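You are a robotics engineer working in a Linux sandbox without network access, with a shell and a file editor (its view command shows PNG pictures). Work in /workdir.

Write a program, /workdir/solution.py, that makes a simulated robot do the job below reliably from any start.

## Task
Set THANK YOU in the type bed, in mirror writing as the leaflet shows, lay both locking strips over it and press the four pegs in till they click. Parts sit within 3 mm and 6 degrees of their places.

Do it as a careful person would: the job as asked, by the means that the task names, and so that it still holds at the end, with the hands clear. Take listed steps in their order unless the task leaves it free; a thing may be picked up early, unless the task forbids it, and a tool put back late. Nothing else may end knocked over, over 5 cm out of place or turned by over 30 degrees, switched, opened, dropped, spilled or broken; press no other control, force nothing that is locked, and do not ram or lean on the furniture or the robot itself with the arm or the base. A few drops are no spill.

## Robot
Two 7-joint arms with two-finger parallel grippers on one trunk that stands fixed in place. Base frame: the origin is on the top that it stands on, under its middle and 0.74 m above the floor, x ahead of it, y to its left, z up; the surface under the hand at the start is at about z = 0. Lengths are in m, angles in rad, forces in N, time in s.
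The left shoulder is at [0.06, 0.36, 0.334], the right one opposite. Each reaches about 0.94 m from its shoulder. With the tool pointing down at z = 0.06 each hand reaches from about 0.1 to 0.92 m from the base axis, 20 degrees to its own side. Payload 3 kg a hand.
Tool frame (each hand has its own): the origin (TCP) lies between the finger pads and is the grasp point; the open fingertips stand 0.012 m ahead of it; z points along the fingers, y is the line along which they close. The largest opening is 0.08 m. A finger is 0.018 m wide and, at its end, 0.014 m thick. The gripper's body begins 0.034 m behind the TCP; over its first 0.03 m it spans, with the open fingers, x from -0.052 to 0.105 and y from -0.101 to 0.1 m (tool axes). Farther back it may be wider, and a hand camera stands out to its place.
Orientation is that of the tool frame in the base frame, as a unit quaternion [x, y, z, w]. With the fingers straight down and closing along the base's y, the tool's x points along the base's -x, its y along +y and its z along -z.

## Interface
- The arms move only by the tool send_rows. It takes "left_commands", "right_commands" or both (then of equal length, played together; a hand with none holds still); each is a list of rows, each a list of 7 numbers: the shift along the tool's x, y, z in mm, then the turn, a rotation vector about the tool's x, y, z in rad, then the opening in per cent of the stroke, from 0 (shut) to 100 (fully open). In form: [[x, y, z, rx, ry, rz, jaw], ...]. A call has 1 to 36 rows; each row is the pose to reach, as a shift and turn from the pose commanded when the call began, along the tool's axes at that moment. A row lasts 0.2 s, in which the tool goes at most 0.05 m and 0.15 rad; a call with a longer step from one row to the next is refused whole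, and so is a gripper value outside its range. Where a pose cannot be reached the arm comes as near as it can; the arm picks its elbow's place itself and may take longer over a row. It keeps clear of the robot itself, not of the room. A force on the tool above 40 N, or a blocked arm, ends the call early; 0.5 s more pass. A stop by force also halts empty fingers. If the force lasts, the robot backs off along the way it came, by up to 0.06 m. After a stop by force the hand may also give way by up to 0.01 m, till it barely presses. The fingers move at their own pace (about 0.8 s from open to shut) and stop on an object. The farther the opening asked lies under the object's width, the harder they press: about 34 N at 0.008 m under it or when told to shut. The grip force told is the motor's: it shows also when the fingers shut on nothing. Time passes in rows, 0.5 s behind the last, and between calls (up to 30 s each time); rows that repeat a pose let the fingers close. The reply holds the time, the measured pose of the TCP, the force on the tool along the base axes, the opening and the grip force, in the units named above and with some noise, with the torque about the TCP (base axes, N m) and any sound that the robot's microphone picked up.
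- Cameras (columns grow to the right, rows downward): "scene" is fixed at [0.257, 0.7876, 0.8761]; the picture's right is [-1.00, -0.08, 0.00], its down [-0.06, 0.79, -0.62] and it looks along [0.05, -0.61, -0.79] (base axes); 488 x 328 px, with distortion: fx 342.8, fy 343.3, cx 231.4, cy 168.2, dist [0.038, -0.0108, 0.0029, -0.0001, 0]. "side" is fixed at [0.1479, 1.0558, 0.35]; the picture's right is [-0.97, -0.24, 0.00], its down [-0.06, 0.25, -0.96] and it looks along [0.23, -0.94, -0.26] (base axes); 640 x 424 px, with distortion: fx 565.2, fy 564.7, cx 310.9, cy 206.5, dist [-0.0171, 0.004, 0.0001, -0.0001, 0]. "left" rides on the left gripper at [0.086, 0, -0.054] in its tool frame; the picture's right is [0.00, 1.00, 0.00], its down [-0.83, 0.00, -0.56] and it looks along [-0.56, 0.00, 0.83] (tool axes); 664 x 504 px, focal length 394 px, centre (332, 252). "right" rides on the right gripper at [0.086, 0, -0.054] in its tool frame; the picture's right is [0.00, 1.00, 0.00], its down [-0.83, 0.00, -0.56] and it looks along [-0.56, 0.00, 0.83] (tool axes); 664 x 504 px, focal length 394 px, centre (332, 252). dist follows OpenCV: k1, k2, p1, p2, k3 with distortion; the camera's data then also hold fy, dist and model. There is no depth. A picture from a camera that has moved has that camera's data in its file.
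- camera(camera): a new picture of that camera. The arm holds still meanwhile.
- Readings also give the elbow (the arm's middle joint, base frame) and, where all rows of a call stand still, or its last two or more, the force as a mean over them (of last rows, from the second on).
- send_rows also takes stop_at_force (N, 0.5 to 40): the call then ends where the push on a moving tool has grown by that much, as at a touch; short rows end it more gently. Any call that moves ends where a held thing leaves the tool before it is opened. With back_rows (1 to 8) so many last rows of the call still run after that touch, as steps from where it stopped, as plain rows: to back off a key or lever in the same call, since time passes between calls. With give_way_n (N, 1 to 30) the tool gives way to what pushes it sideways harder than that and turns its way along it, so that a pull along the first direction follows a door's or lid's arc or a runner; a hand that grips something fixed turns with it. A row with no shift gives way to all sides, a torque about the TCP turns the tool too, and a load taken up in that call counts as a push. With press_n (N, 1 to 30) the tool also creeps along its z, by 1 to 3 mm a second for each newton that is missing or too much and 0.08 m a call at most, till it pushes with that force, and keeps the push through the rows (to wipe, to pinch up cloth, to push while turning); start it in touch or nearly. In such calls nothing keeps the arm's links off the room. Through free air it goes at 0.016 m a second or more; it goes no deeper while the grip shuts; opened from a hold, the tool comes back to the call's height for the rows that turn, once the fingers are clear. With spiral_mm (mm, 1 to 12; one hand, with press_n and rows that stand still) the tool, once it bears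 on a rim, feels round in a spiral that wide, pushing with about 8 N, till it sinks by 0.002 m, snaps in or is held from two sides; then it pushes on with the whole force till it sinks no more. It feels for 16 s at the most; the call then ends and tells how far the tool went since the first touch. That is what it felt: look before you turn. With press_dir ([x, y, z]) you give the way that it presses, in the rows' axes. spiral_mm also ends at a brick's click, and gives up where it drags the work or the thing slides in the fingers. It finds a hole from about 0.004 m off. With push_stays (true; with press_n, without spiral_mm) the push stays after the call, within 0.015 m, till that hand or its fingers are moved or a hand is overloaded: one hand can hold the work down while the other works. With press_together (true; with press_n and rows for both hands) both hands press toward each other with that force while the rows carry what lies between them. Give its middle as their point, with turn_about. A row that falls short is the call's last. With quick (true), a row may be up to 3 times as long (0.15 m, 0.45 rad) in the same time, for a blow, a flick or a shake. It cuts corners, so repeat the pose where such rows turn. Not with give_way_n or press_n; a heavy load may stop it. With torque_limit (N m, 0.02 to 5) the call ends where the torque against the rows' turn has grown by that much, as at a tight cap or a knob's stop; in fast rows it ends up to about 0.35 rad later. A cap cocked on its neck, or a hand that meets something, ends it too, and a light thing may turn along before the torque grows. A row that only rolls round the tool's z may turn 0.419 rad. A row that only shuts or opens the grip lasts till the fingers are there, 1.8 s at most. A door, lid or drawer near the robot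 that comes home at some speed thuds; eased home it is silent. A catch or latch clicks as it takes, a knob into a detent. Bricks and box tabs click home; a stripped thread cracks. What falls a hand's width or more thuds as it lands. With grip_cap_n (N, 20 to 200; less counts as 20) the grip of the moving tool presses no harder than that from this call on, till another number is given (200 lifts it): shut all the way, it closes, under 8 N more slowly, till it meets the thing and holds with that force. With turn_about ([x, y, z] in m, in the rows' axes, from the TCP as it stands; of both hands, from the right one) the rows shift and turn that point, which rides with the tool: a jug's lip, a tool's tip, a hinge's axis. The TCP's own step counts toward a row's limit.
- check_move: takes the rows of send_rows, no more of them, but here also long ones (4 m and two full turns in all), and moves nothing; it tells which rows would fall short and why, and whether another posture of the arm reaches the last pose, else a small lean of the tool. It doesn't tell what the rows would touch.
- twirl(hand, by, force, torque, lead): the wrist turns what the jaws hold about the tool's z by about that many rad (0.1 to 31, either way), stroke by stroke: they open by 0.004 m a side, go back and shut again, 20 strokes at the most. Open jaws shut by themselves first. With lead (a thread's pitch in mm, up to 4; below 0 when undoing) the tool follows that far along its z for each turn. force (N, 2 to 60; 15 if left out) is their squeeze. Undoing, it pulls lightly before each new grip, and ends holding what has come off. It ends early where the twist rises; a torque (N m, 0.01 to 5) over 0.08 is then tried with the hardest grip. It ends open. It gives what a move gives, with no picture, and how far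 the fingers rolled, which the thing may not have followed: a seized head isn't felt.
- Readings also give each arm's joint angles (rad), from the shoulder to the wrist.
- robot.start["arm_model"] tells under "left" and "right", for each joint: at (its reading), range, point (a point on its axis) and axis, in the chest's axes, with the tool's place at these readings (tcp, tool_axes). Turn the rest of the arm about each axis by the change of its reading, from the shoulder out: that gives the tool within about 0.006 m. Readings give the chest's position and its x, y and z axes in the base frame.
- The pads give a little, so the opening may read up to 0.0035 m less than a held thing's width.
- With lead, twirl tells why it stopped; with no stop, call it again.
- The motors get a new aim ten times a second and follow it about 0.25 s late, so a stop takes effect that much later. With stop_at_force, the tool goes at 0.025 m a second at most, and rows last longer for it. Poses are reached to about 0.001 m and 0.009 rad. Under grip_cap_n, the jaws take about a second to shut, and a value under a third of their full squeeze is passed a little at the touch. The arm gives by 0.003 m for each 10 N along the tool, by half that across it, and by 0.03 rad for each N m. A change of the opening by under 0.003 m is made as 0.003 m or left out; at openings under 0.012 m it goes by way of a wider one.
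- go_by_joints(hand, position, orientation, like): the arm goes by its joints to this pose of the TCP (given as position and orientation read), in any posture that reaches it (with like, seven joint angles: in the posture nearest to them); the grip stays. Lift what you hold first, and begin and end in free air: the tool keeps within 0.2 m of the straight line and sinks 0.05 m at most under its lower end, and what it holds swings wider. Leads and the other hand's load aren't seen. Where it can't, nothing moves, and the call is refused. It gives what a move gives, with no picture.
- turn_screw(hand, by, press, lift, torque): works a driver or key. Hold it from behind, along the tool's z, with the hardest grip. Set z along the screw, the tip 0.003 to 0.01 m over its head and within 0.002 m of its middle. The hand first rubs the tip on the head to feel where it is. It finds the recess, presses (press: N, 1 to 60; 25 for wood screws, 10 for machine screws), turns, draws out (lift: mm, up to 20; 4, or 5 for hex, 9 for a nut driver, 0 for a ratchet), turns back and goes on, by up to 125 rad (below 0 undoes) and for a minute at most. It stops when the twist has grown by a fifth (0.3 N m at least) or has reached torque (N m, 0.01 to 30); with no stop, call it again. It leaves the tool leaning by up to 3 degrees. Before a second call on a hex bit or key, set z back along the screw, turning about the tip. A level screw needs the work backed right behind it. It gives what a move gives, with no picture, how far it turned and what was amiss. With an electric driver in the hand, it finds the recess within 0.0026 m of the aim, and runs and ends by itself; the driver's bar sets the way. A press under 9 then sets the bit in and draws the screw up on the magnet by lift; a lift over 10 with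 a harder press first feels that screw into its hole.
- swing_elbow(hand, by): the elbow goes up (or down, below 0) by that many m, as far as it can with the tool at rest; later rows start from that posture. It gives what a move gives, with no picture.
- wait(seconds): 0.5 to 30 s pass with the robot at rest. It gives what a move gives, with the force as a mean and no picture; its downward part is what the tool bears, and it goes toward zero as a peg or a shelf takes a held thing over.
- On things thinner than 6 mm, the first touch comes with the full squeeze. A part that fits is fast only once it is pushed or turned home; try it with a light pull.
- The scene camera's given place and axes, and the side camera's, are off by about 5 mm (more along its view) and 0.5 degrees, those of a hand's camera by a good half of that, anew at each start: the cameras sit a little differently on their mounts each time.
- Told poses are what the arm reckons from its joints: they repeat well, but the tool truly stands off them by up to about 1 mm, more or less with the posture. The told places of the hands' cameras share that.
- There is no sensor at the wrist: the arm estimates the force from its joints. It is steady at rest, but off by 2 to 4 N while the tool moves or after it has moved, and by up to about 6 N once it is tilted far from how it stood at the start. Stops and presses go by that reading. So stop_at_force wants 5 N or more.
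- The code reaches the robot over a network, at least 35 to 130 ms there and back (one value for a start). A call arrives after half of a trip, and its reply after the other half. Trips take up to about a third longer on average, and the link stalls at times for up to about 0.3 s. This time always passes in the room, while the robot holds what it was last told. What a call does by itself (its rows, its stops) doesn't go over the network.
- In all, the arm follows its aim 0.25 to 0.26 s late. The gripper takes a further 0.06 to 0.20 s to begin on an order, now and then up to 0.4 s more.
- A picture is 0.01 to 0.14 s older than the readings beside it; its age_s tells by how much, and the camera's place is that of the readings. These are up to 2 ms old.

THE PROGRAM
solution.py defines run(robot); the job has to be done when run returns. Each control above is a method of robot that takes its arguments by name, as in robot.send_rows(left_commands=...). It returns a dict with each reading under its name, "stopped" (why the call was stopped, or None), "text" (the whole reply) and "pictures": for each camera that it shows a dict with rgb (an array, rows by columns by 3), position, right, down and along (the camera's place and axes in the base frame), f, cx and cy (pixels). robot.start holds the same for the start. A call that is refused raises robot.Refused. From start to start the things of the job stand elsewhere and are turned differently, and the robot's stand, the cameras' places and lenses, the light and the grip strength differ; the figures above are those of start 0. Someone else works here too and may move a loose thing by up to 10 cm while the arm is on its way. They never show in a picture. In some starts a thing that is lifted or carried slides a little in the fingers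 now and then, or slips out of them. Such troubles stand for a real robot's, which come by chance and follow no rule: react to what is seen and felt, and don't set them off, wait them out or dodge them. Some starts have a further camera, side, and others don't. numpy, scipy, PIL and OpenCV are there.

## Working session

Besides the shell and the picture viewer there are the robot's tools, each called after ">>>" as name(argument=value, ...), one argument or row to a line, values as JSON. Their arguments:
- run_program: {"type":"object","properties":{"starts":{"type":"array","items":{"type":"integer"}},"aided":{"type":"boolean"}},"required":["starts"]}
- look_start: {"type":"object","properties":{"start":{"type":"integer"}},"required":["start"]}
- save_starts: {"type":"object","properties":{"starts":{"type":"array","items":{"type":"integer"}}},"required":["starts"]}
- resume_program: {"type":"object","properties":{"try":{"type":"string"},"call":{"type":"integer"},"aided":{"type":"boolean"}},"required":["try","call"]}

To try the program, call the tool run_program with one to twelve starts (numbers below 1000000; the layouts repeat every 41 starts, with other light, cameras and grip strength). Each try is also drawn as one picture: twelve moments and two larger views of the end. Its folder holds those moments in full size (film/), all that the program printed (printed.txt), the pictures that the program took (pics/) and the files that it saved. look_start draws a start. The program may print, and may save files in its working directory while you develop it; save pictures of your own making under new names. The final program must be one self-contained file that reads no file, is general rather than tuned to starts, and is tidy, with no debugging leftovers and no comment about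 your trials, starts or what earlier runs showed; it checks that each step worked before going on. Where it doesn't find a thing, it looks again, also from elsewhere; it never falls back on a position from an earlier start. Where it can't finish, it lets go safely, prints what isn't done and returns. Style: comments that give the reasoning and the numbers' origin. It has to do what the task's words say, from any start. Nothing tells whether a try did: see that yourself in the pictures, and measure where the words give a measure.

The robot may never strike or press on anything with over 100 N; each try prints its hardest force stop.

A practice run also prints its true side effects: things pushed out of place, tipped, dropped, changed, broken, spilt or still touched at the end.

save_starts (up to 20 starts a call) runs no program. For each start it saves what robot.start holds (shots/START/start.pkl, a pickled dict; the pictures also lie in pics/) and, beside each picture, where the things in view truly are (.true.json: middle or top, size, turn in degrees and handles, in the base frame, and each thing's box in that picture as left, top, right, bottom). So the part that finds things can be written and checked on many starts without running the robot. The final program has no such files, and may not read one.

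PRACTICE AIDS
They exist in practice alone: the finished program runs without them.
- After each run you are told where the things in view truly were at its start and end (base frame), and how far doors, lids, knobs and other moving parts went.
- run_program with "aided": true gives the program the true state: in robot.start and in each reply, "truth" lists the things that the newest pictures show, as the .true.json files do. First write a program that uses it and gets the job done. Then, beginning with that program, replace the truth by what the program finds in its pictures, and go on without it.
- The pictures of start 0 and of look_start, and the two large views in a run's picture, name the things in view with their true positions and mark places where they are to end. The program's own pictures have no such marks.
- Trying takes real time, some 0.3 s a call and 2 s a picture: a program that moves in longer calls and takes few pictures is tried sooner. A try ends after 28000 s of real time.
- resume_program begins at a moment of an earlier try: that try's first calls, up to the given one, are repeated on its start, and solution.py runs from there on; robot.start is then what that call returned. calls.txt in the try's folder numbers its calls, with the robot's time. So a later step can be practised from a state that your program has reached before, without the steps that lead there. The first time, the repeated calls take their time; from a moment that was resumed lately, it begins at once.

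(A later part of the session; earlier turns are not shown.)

```bash
cd /workdir && ls -la . src dev && wc -l src/*.py && cat src/p1_geometry.py
```

```text
.:
total 68
drwxr-xr-x  8 agent agent  4096 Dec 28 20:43 .
drwxr-xr-x 22 root  root   4096 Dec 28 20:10 ..
drwxr-xr-x  2 agent agent  4096 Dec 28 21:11 dev
drwxr-xr-x  2 agent agent  4096 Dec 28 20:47 pics
drwxr-xr-x 18 agent agent  4096 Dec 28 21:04 runs
drwxr-xr-x 47 agent agent  4096 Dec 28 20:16 shots
-rw-r--r--  1 agent agent 31609 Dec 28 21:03 solution.py
drwxr-xr-x  2 agent agent  4096 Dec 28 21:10 src
drwxr-xr-x  3 agent agent  4096 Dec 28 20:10 start0
-rw-r--r--  1 agent agent   421 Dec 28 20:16 summ.py

dev:
total 84
drwxr-xr-x 2 agent agent 4096 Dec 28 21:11 .
drwxr-xr-x 8 agent agent 4096 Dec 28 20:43 ..
-rw-r--r-- 1 agent agent 2854 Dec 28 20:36 ba.py
-rw-r--r-- 1 agent agent 2377 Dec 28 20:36 ba2.py
-rw-r--r-- 1 agent agent 2233 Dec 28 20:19 base0.py
-rw-r--r-- 1 agent agent  209 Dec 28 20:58 build.py
-rw-r--r-- 1 agent agent  304 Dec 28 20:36 cal7.npy
-rw-r--r-- 1 agent agent 1911 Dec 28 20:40 elb.py
-rw-r--r-- 1 agent agent 3613 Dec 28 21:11 lib.py
-rw-r--r-- 1 agent agent  833 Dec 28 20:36 m1.py
-rw-r--r-- 1 agent agent 1098 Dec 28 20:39 m2.py
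-rw-r--r-- 1 agent agent  765 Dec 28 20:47 mont.py
-rw-r--r-- 1 agent agent  800 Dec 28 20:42 t1.py
-rw-r--r-- 1 agent agent  767 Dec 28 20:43 t2.py
-rw-r--r-- 1 agent agent 1010 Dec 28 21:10 t3.py
-rw-r--r-- 1 agent agent  979 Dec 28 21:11 t4.py
-rw-r--r-- 1 agent agent 2046 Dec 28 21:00 tail_collect.py
-rw-r--r-- 1 agent agent  554 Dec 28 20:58 tail_save.py
-rw-r--r-- 1 agent agent 1382 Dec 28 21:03 tail_x.py
-rw-r--r-- 1 agent agent  260 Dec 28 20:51 truth.py
-rw-r--r-- 1 agent agent 1117 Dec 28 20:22 util.py

src:
total 64
drwxr-xr-x 2 agent agent  4096 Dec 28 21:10 .
drwxr-xr-x 8 agent agent  4096 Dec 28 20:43 ..
-rw-r--r-- 1 agent agent 11464 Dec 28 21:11 p1_geometry.py
-rw-r--r-- 1 agent agent 15061 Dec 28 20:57 p2_arm.py
-rw-r--r-- 1 agent agent 24445 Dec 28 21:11 p3_vision.py
-rw-r--r-- 1 agent agent  2689 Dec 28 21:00 p4_job.py
  295 src/p1_geometry.py
  314 src/p2_arm.py
  484 src/p3_vision.py
   49 src/p4_job.py
 1142 total
"""Set THANK YOU in the type bed, lay both locking strips over it and peg them down.

Outline:
  1. The hand cameras look over the table and find the bed, the leaflet and the parts.
     Each camera's mount is then calibrated on the bed's pockets.
  2. The blocks, the strips and the pegs go in, in the leaflet's order. Every part is
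     measured just before it is gripped, again in the fingers together with its place, and
     once more after it is let go.
  3. A part that no arm can take straight to its place is first put down in a free spot.
  4. The pegs lie on their sides: one hand holds the shank and the other takes the head.

Lengths are in m unless multiplied by MM. Sizes of the parts, the hand and the stand were
measured in calibrated hand-camera pictures, to about 0.2 mm for the parts and 3 mm for the rest.
"""
import itertools
from collections import namedtuple
from functools import cache, cached_property

import cv2
import numpy as np
from scipy.ndimage import gaussian_filter1d
from scipy.optimize import least_squares
from scipy.spatial.distance import cdist
from scipy.spatial.transform import Rotation

MM = 1e-3
DEG = np.pi / 180
SIDES = ("left", "right")


class Setback(Exception):
    """A step did not work out. The job looks at the table again and tries anew."""


# ---------------------------------------------------------------- poses (4 x 4 matrices)

def shift(x=0.0, y=0.0, z=0.0):
    pose = np.eye(4)
    pose[:3, 3] = x, y, z
    return pose


def turn(axis, angle):
    i, j = {"x": (1, 2), "y": (2, 0), "z": (0, 1)}[axis]
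    pose = np.eye(4)
    pose[i, i] = pose[j, j] = np.cos(angle)
    pose[j, i], pose[i, j] = np.sin(angle), -np.sin(angle)
    return pose


def from_twist(twist):
    """Pose from a shift and a rotation vector."""
    pose = shift(*twist[:3])
    pose[:3, :3] = cv2.Rodrigues(np.array(twist[3:6], float))[0]
    return pose


def to_twist(pose):
    return np.r_[pose[:3, 3], Rotation.from_matrix(pose[:3, :3]).as_rotvec()]


def inverse(pose):
    result = np.eye(4)
    result[:3, :3] = pose[:3, :3].T
    result[:3, 3] = -pose[:3, :3].T @ pose[:3, 3]
    return result


def apply(pose, points):
    return np.asarray(points, float) @ pose[:3, :3].T + pose[:3, 3]


def apart(a, b):
    """Distance and angle between two poses."""
    twist = to_twist(inverse(a) @ b)
    return np.linalg.norm(twist[:3]), np.linalg.norm(twist[3:])


def wrap(angle):
    return (angle + np.pi) % (2 * np.pi) - np.pi


def flat(x, y, yaw=0.0, z=0.0):
    return shift(x, y, z) @ turn("z", yaw)


def heading(pose):
    return np.arctan2(pose[1, 0], pose[0, 0])


def tool_pose(position, yaw=0.0, pitch=0.0, roll=0.0):
    """Fingers down. At yaw 0 the camera is on the robot's side; a positive pitch raises it."""
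    return (shift(*position) @ turn("z", yaw) @ turn("x", roll) @ turn("y", pitch)
            @ np.diag([-1.0, 1.0, -1.0, 1.0]))


def tool_angles(pose):
    """Yaw, pitch and roll as tool_pose takes them."""
    yaw, roll, pitch = Rotation.from_matrix(pose[:3, :3] * [-1, 1, -1]).as_euler("ZXY")
    return yaw, pitch, roll


def between(a, b, step=0.03, turn_step=0.12):
    """Poses along the straight way from a (left out) to b."""
    twist = to_twist(inverse(a) @ b)
    count = max(np.linalg.norm(twist[:3]) / step, np.linalg.norm(twist[3:]) / turn_step, 1)
    count = int(np.ceil(count))
    return [a @ from_twist(twist * k / count) for k in range(1, count + 1)]


# ---------------------------------------------------------------- the things of the job
# Bed frame: origin on the table under its middle, x along the rows to the reader's right,
# y toward the long row. Blocks and strips: origin in the middle of the underside, a block's
# y is its letter's "up". Pegs: origin under the head, z toward the head's top.

BED_SIZE = (220 * MM, 124 * MM)
BED_TOP = 22 * MM
POCKET_SIZE = (25 * MM, 29 * MM)
POCKET_DEPTH = 10 * MM
PITCH = 30 * MM
ROW_Y = {"long": 29 * MM, "short": -29 * MM}
SOCKET_TOP = BED_TOP + 4 * MM
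SOCKET_RADII = (4.6 * MM, 9.85 * MM)
# The leaflet's view from above, left to right: both words run backwards.
ROW_TEXT = {"long": "KNAHT", "short": "UOY"}
HOLE_X = {"long": 90 * MM, "short": 60 * MM}

FOOT = (24 * MM, 28 * MM, 14 * MM)
BODY = (20 * MM, 24 * MM, 35 * MM)
BLOCK_TOP = 37 * MM
STRIP_LENGTH = {"long": 204 * MM, "short": 144 * MM}
STRIP_WIDTH, STRIP_THICK = 38 * MM, 8 * MM
WINDOW = (21.5 * MM, 25.5 * MM)
HEAD_RADIUS, SHANK_RADIUS, PEG_HALF = 9 * MM, 4 * MM, 12 * MM
RACK_SIZE = (170 * MM, 30 * MM, 20 * MM)
LEAFLET_WIDTH, LEAFLET_HEIGHT, LEAFLET_LEAN = 0.42, 0.265, 28 * DEG


def pocket_places(row):
    count = len(ROW_TEXT[row])
    return [((k - (count - 1) / 2) * PITCH, ROW_Y[row]) for k in range(count)]


LETTER_PLACE = {letter: shift(x, y, BED_TOP - POCKET_DEPTH) for row in ROW_TEXT
                for letter, (x, y) in zip(ROW_TEXT[row], pocket_places(row))}
STRIP_PLACE = {row: shift(0, y, SOCKET_TOP) for row, y in ROW_Y.items()}
PEG_PLACES = [STRIP_PLACE[row] @ shift(end * HOLE_X[row], 0, STRIP_THICK)
              for row in ROW_Y for end in (-1, 1)]

# A solid is a box with the given half sizes, grown all round by `pad`.
Solid = namedtuple("Solid", "pose half pad")


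def solid(pose, size, low=0.0, pad=0.0):
    """A box that stands on the frame's plane z = low and ends at z = size[2]."""
    half = np.array([size[0], size[1], size[2] - low]) / 2
    return Solid(pose @ shift(z=low + half[2]), half, pad)


class Part:
    """A loose thing: a letter block (named by its letter), a strip ("long", "short") or a peg."""

    def __init__(self, name, pose):
        self.name = name
        self.kind = "peg" if name == "peg" else "strip" if name in ROW_Y else "block"
        self.pose = pose
        self.placed = False

    def solids(self, pose=None, pad=0.0):
        pose = self.pose if pose is None else pose
        if self.kind == "block":
            return [solid(pose, FOOT, pad=pad), solid(pose, (*BODY[:2], BLOCK_TOP), pad=pad)]
        if self.kind == "strip":
            return [solid(pose, (STRIP_LENGTH[self.name], STRIP_WIDTH, STRIP_THICK), pad=pad)]
        return [solid(pose, (2 * HEAD_RADIUS, 2 * HEAD_RADIUS, PEG_HALF), pad=pad),
                solid(pose, (2 * SHANK_RADIUS, 2 * SHANK_RADIUS, 0), -PEG_HALF, pad)]

    def points(self):
        """Points along the part's edges, in its own frame, to test it against other things."""
        points = []
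        for box in self.solids(np.eye(4)):
            steps = [np.linspace(-h, h, int(h / (9 * MM)) + 2) for h in box.half]
            points += list(apply(box.pose, list(itertools.product(*steps))))
        return np.array(points)


# ---------------------------------------------------------------- the hand and the stand

FINGER_TIP = 12 * MM
CAMERA_IN_TOOL = np.array([[0, -0.8263, -0.5633, 0.086], [1, 0, 0, 0],
                           [0, -0.5633, 0.8263, -0.054], [0, 0, 0, 1]])
LOOK_DOWN = np.arctan2(0.5633, 0.8263)  # the pitch at which the camera looks straight down


def grid_spheres(xs, ys, zs, radius):
    return [(x, y, z, radius) for x in xs for y in ys for z in zs]


# Spheres (x, y, z, radius; mm, tool axes) that fill the hand. A finger's y counts from its pad.
FINGER_SPHERES = MM * np.array(
    grid_spheres((-6, 0, 6), (3, 11.5), (9, -2), 3) + grid_spheres((-4, 4), (13,), (-11,), 6)
    + grid_spheres((-4, 4), (19,), (-22,), 8))
HAND_SPHERES = MM * np.array(
    grid_spheres((-11, 11), range(-92, 93, 23), (-44,), 10)          # underside of the body
    + grid_spheres((0,), range(-80, 81, 32), (-66, -100), 23)        # body
    + grid_spheres((-47,), (-14, 0, 14), (-50, -78), 6)              # box on the back
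    + [(93, 0, -66, 20), (68, 0, -76, 9), (46, 0, -85, 9)]           # camera and its stalk
    + grid_spheres((0,), (0,), (-135, -175, -215, -255), 48)         # wrist
    + [(45, -45, -135, 28)])                                         # handle on the wrist


def hand_spheres(opening):
    finger = FINGER_SPHERES + [0, opening / 2, 0, 0]
    return np.vstack([finger, finger * [1, -1, 1, 1], HAND_SPHERES])


def stand_solids(shoulders):
    """The mast at the origin (foot, bracket, slanting pole) and the two arms' pedestals."""
    pad = 5 * MM
    solids = [Solid(shift(z=0.01), np.array([0.01, 0.01, 0.035]), 0.04 + pad),
              solid(shift(-0.015), (0.17, 0.054, 0.109), 0.087, pad),
              Solid(shift(z=0.1) @ turn("y", -0.23) @ shift(z=0.4), np.array([0, 0, 0.4]), 0.025)]
    for x, y, z in shoulders:
        solids += [Solid(shift(x, y, z / 2), np.array([0, 0, z / 2]), 0.06 + pad),
                   Solid(shift(x, y, 0.0), np.zeros(3), 0.074 + pad),
                   solid(shift(x - 0.07, y), (0.17, 0.19, 0.02), pad=pad),
                   solid(shift(x - 0.07, y), (0.15, 0.14, 0.09), pad=pad)]
    return solids


def leaflet_solids(leaflet):
    """The leaning board and the wall. The frame lies under the middle of the board's front
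    edge, with y toward the wall, which is 0.21 m behind that edge and bears a pin board."""
    length = LEAFLET_HEIGHT / np.cos(LEAFLET_LEAN)
    board = leaflet @ turn("x", -LEAFLET_LEAN) @ shift(y=0.005)
    return [solid(board, (LEAFLET_WIDTH, 0.01, length), pad=7 * MM),
            solid(leaflet @ shift(y=0.13), (LEAFLET_WIDTH, 0.1, 0.14), pad=7 * MM),
            solid(leaflet @ shift(y=0.1), (LEAFLET_WIDTH, 0.2, 0.004), pad=3 * MM),
            solid(leaflet @ shift(y=0.68), (4.0, 1.0, 2.0), -1.0)]


class Obstacles:
    """Solids and spheres, stacked for quick distance tests."""

    def __init__(self, solids, spheres=None):
        frames = np.array([inverse(s.pose) for s in solids])
        self.axes = frames[:, :3, :3].transpose(0, 2, 1)
        self.offsets = frames[:, None, :3, 3]
        self.halves = np.array([s.half for s in solids])[:, None]
        self.pads = np.array([s.pad for s in solids])[:, None]
        self.spheres = spheres

    def gap(self, spheres):
        """Least distance from any of these spheres; negative where they overlap."""
        beyond = np.abs(spheres[:, :3] @ self.axes + self.offsets) - self.halves
        outside = np.sqrt((np.maximum(beyond, 0) ** 2).sum(2)) + np.minimum(beyond.max(2), 0)
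        gap = (outside - self.pads - spheres[:, 3]).min()
        return gap if self.spheres is None else min(gap, sphere_gap(spheres, self.spheres))


def sphere_gap(a, b):
    return (cdist(a[:, :3], b[:, :3]) - a[:, 3:] - b[:, 3]).min()


def moved_spheres(pose, spheres):
    return np.c_[apply(pose, spheres[:, :3]), spheres[:, 3]]


def as_spheres(points, radius=0.0):
    return np.c_[points, np.full(len(points), radius)]


class Table:
    """What is known of the work place."""

    def __init__(self, stand):
        self.stand = stand
        self.bed = self.leaflet = self.rack = None
        self.parts = []

    def tall_solids(self):
        return self.stand + ([] if self.leaflet is None else leaflet_solids(self.leaflet))

    def solids(self, without=()):
        solids = self.tall_solids()
        if self.bed is not None:
            solids.append(solid(self.bed, (*BED_SIZE, BED_TOP)))
            solids += [solid(self.bed @ shift(*place[:2, 3]), (0.02, 0.02, SOCKET_TOP))
                       for place in PEG_PLACES]
        if self.rack is not None:
            solids.append(solid(self.rack, RACK_SIZE, pad=MM))
        for part in self.parts:
            if part not in without:
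                solids += part.solids()
        return solids
```

```bash
cd /workdir && cat src/p2_arm.py
```

```text
# ---------------------------------------------------------------- one arm

class Kinematics:
    """An arm's joints, from the robot's own arm model.

    The robot follows rows with the least joint motion, so the same rule predicts its posture.
    """

    # Kept from the joints' ends, in rad; the elbow is close to its end in all near work.
    MARGIN = np.array([0.1, 0.1, 0.1, 0.03, 0.1, 0.1, 0.08])

    def __init__(self, model, chest):
        self.zero = np.array(model["at"])
        self.low, self.high = np.array(model["range"]).T + [self.MARGIN, -self.MARGIN]
        self.points = apply(chest, model["point"])
        self.axes = np.array(model["axis"]) @ chest[:3, :3].T
        self.axes /= np.linalg.norm(self.axes, axis=1, keepdims=True)
        self.cross = np.array([np.cross(np.eye(3), axis) for axis in self.axes])
        self.tool = shift(*model["tcp"])
        self.tool[:3, :3] = Rotation.from_matrix(np.array(model["tool_axes"]).T).as_matrix()
        self.tool = chest @ self.tool
        self.shoulder = self.points[0]
        # The left arm's readings count the other way round the upright axes.
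        self.sense = np.sign(self.axes[0, 2])

    def forward(self, joints):
        """The tool's pose, and a point and the direction of each joint's axis."""
        change = (joints - self.zero)[:, None, None]
        links = np.tile(np.eye(4), (8, 1, 1))
        links[1:, :3, :3] += (np.sin(change) * self.cross
                              + (1 - np.cos(change)) * (self.cross @ self.cross))
        links[1:, :3, 3] = self.points - (links[1:, :3, :3] @ self.points[..., None])[..., 0]
        for k in range(2, 8):
            links[k] = links[k - 1] @ links[k]
        points = (links[:7, :3, :3] @ self.points[..., None])[..., 0] + links[:7, :3, 3]
        axes = (links[:7, :3, :3] @ self.axes[..., None])[..., 0]
        return links[7] @ self.tool, points, axes

    def step_to(self, joints, goal):
        """Joints for a nearby pose, or None."""
        for _ in range(8):
            pose, points, axes = self.forward(joints)
            error = np.concatenate([goal[:3, 3] - pose[:3, 3],
                                    cv2.Rodrigues(goal[:3, :3] @ pose[:3, :3].T)[0][:, 0]])
            if np.abs(error).max() < 5e-4:
                return joints
            jacobian = np.vstack([np.cross(axes, pose[:3, 3] - points).T, axes.T])
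            step = jacobian.T @ np.linalg.solve(jacobian @ jacobian.T + 1e-4 * np.eye(6), error)
            joints = joints + step / max(1.0, np.abs(step).max() / 0.5)
        return None

    def allowed(self, joints, slack=0.0):
        # Under 0.75 rad at the elbow the arm is nearly stretched and no longer exact.
        return (joints is not None and joints[3] > 0.75
                and (joints > self.low - slack).all() and (joints < self.high + slack).all())

    def polar(self, pose, joints=None):
        """Bearing, radius and height from the shoulder, twist against the bearing, pitch, roll.
        The twist is counted as the last joint has it, so moving in these terms never winds
        the wrist past its end."""
        x, y = pose[:2, 3] - self.shoulder[:2]
        bearing = np.arctan2(y, x)
        yaw, pitch, roll = tool_angles(pose)
        wrist = (self.low[6] + self.high[6]) / 2 if joints is None else joints[6]
        twist = wrap(yaw - bearing + self.sense * wrist) - self.sense * wrist
        return np.array([bearing, np.hypot(x, y), pose[2, 3], twist, pitch, roll])

    def from_polar(self, polar):
        bearing, radius, height, twist, pitch, roll = polar
        x, y = self.shoulder[:2] + radius * np.array([np.cos(bearing), np.sin(bearing)])
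        return tool_pose((x, y, height), bearing + twist, pitch, roll)

    def sweep(self, a, b, coarse=1.0):
        """Poses from polar place a (left out) to b, each within one row of the last."""
        change = b - a
        length = np.linalg.norm([change[0] * max(a[1], b[1]), change[1], change[2]])
        angle = np.linalg.norm([change[0] + change[3], change[4]]) + abs(change[5])
        count = int(np.ceil(max(length / 0.035 / coarse, angle / 0.13 / coarse, 1)))
        return [self.from_polar(a + change * k / count) for k in range(1, count + 1)]

    def posture(self, goal):
        """Joints for this pose with the elbow upright, or None."""
        end = self.polar(goal)
        # A half-bent arm at the goal's bearing and twist is near every working posture.
        joints = np.array([self.sense * end[0], 0, 0, 2.3, 0, 0.84, -self.sense * end[3]])
        for pose in self.sweep(self.polar(self.forward(joints)[0], joints), end, coarse=3):
            joints = self.step_to(joints, pose)
            if joints is None:
                return None
        return joints if self.allowed(joints) else None

    def link_spheres(self, joints):
        """Spheres round the shoulder and upper arm (the first 5), the elbow and the forearm."""
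        _, points, axes = self.forward(joints)
        shoulder, upper, elbow, wrist = points[1], points[2], points[3], points[5]
        centres = [shoulder + s * axes[1] for s in (-0.07, 0.07)]
        centres += [shoulder + s * (upper - shoulder) for s in (0.25, 0.5, 0.75)]
        centres += [elbow + s * axes[3] for s in (-0.06, 0.06)]
        centres += [wrist - s * self.sense * axes[4] for s in (0.1, 0.2, 0.3)]
        centres += [wrist + s * axes[5] for s in (-0.03, 0.03, 0.075)]
        return as_spheres(centres, 0.06)


class Arm:
    """Plans and commands the moves of one arm, and keeps track of what it holds."""

    def __init__(self, job, side):
        self.job, self.side = job, side
        start = job.robot.start
        chest = shift(*start["chest position"])
        chest[:3, :3] = np.array(start["chest axes"]).T
        self.model = Kinematics(start["arm_model"][side], chest)
        self.outward = 1 if side == "left" else -1   # the sign of y on its own side
        self.opening = self.width                    # as last asked for
        self.mount = np.eye(4)   # the camera's true place, seen from its told place
        self.bed = None          # the bed's pose as this arm reckons it
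        self.held = None         # the part in the fingers
        self.in_hand = None      # and its pose in the tool frame

    def read(self, name):
        return np.array(self.job.reply[f"{self.side}_{name}"], float)

    @property
    def other(self):
        return next(arm for arm in self.job.arms if arm is not self)

    @property
    def pose(self):
        pose = shift(*self.read("position"))
        pose[:3, :3] = Rotation.from_quat(self.read("orientation")).as_matrix()
        return pose

    @property
    def joints(self):
        return self.read("joint angles")

    @property
    def width(self):
        return float(self.read("grip_width"))

    # -- commands

    def send(self, poses, **options):
        """Run through these poses, one a row. Returns why the arm stopped early, or None.

        Rows count from the measured pose, so each call makes up for the lag of the last."""
        jaw = float(np.clip(self.opening / 0.08 * 100, 0, 100))
        # 20 rows turn less than half a turn, so their rotation vectors do not flip.
        for first in range(0, len(poses), 20):
            origin = inverse(self.pose)
            rows = [[*map(float, to_twist(origin @ pose) * [1e3, 1e3, 1e3, 1, 1, 1]), jaw]
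                    for pose in poses[first:first + 20]]
            reply = self.job.call("send_rows", **{f"{self.side}_commands": rows}, **options)
            if reply["stopped"]:
                return reply["stopped"]
        return None

    def move(self, goal, step=0.03, **options):
        """Straight to the goal, and one row more to settle."""
        return self.send(between(self.pose, goal, step) + [goal], **options)

    def settle(self, goal):
        """Friction in the joints leaves up to 1 mm; nudging halves that."""
        for _ in range(3):
            distance, angle = apart(self.pose, goal)
            if distance < 0.35 * MM and angle < 0.006:
                break
            self.move(goal)

    def set_jaw(self, opening):
        self.opening = opening
        self.send([self.pose] * 2)

    def look(self):
        picture = self.job.robot.camera(camera=self.side)["pictures"][self.side]
        return View(picture, self)

    # -- clearance

    def hand(self):
        """Spheres of the hand and its load, in the tool frame."""
        spheres = hand_spheres(self.width)
        if self.held is None:
            return spheres
        return np.vstack([spheres, as_spheres(apply(self.in_hand, self.held.points()))])

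    def spheres(self, pose=None, joints=None):
        """The whole arm, as it stands or as it would stand."""
        if pose is None:
            pose, joints = self.pose, self.joints
        return np.vstack([self.model.link_spheres(joints), moved_spheres(pose, self.hand())])

    def gap(self, obstacles, hand, pose, joints):
        """Clearance of hand and arm from the obstacles, and of the hand from its own arm."""
        links, hand = self.model.link_spheres(joints), moved_spheres(pose, hand)
        return min(obstacles.gap(np.vstack([hand, links[3:]])), sphere_gap(hand, links[:5]))

    def travel_obstacles(self, spheres=None):
        # Unseen or moved parts are allowed for by a slab over the whole table, a block high.
        slab = solid(np.eye(4), (4.0, 4.0, BLOCK_TOP), -1.0)
        return Obstacles(self.job.table.solids(without=[self.held, self.other.held]) + [slab],
                         spheres)

    # -- routes

    def route(self, goal, obstacles):
        """Poses and joints of a free way to the goal, or None."""
        model, hand = self.model, self.hand()
        final = model.posture(goal)
        if final is None:
            return None
        ends = [(pose[:3, 3], self.gap(obstacles, hand, pose, joints))
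                for pose, joints in ((self.pose, self.joints), (goal, final))]

        def needed(pose):
            # Ends that are tight by themselves are left and reached at a widening gap.
            return min(12 * MM, *(gap - 1.5 * MM + 0.08 * np.linalg.norm(pose[:3, 3] - place)
                                  for place, gap in ends))

        def trace(places):
            joints, way = self.joints, []
            for a, b in zip(places, places[1:]):
                for pose in model.sweep(a, b):
                    joints = model.step_to(joints, pose)
                    if (not model.allowed(joints, slack=0.8 * model.MARGIN)
                            or self.gap(obstacles, hand, pose, joints) < needed(pose)):
                        return None
                    way.append((pose, joints))
            return way

        start, end = model.polar(self.pose, self.joints), model.polar(goal)
        ways = (trace([start, *stops, end]) for stops in detours(start, end))
        return next((way for way in ways if way), None)

    def travel(self, goal, keep_free=None, past_other=False):
        """Go to a pose in free air. The other arm makes room, also round the spheres of
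        keep_free, unless it has to stay: then the way leads past it."""
        self.right_elbow()
        other = self.other.spheres() + [0, 0, 0, 5 * MM]
        way = self.route(goal, self.travel_obstacles(other if past_other else None))
        if way is None:
            raise Setback(f"the {self.side} hand has no free way to {goal[:3, 3].round(2)}")
        if not past_other:
            swept = [self.spheres(*stop) for stop in way[::-2]]
            swept = np.vstack(swept + ([] if keep_free is None else [keep_free]))
            if sphere_gap(swept, other) < 0.04:
                self.other.park(swept)
        self.follow(way)

    def follow(self, way):
        poses = [pose for pose, _ in way]
        stopped = self.send(poses + poses[-1:])
        distance, angle = apart(self.pose, poses[-1])
        if stopped or distance > 6 * MM or angle > 0.04:
            raise Setback(f"the {self.side} hand did not get there: {stopped or 'it fell short'}")

    def park(self, keep_free=None):
        """Fold the arm up near its own shoulder, clear of the given spheres."""
        present = self.other.spheres()
        keep_free = present if keep_free is None else np.vstack([keep_free, present])
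        obstacles, hand = self.travel_obstacles(), self.hand()
        places = itertools.product(((0.33, 0.42), (0.3, 0.68)), (35, 0, 70, -30, 100, -55))
        for (radius, height), bearing in places:
            goal = self.model.from_polar([self.outward * bearing * DEG, radius, height, 0, 0, 0])
            joints = self.model.posture(goal)
            if (joints is None or self.gap(obstacles, hand, goal, joints) < 0.025
                    or sphere_gap(self.spheres(goal, joints), keep_free) < 0.04):
                continue
            way = self.route(goal, self.travel_obstacles(present + [0, 0, 0, 5 * MM]))
            if way:
                return self.follow(way)
        raise Setback(f"the {self.side} arm cannot make room")

    def right_elbow(self):
        """Moving to and fro swings the elbow sideways bit by bit; plans take it as upright."""
        pose, joints = self.pose, self.joints
        upright = self.model.posture(pose)
        if upright is None or pose[2, 3] < 0.07:
            return
        elbows = [self.model.forward(q)[1][3] for q in (joints, upright)]
        if np.linalg.norm(elbows[0] - elbows[1]) < 0.05:
            return
        obstacles, hand = self.travel_obstacles(self.other.spheres()), self.hand()
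        on_the_way = np.linspace(joints, upright, 9)
        if all(self.gap(obstacles, hand, self.model.forward(q)[0], q) > 0.02 for q in on_the_way):
            self.job.call("go_by_joints", hand=self.side, like=upright.tolist(),
                          position=self.read("position").tolist(),
                          orientation=self.read("orientation").tolist())


def detours(start, end):
    """Lists of polar places to pass on the way, the plainest first."""
    def at(place, height, radius=None):
        if radius is None:
            return np.r_[place[:2], height, place[3:]]
        return np.array([place[0], radius, height, place[3], 0.0, 0.0])

    yield []
    top = max(start[2], end[2])
    for height in (top, top + 0.05, top + 0.13, top + 0.25):
        yield [at(start, height), at(end, height)]
    for radius, height in ((0.4, 0.18), (0.35, 0.34), (0.5, 0.2), (0.45, 0.38), (0.32, 0.55)):
        middle = [at(start, height, radius), at(end, height, radius)]
        yield middle
        yield [at(start, start[2] + 0.06), *middle, at(end, end[2] + 0.06)]
    # Last, random places round the straight way; the seed only makes a plan repeatable.
    random = np.random.default_rng(0)
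    spread = np.array([0.25, 0.08, 0.12, 0.4, 0.2, 0.1])
    for _ in range(120):
        shares = np.sort(random.random(2))
        yield [start + share * (end - start) + spread * random.normal(size=6) + [0, 0, 0.1, 0, 0, 0]
               for share in shares]
```

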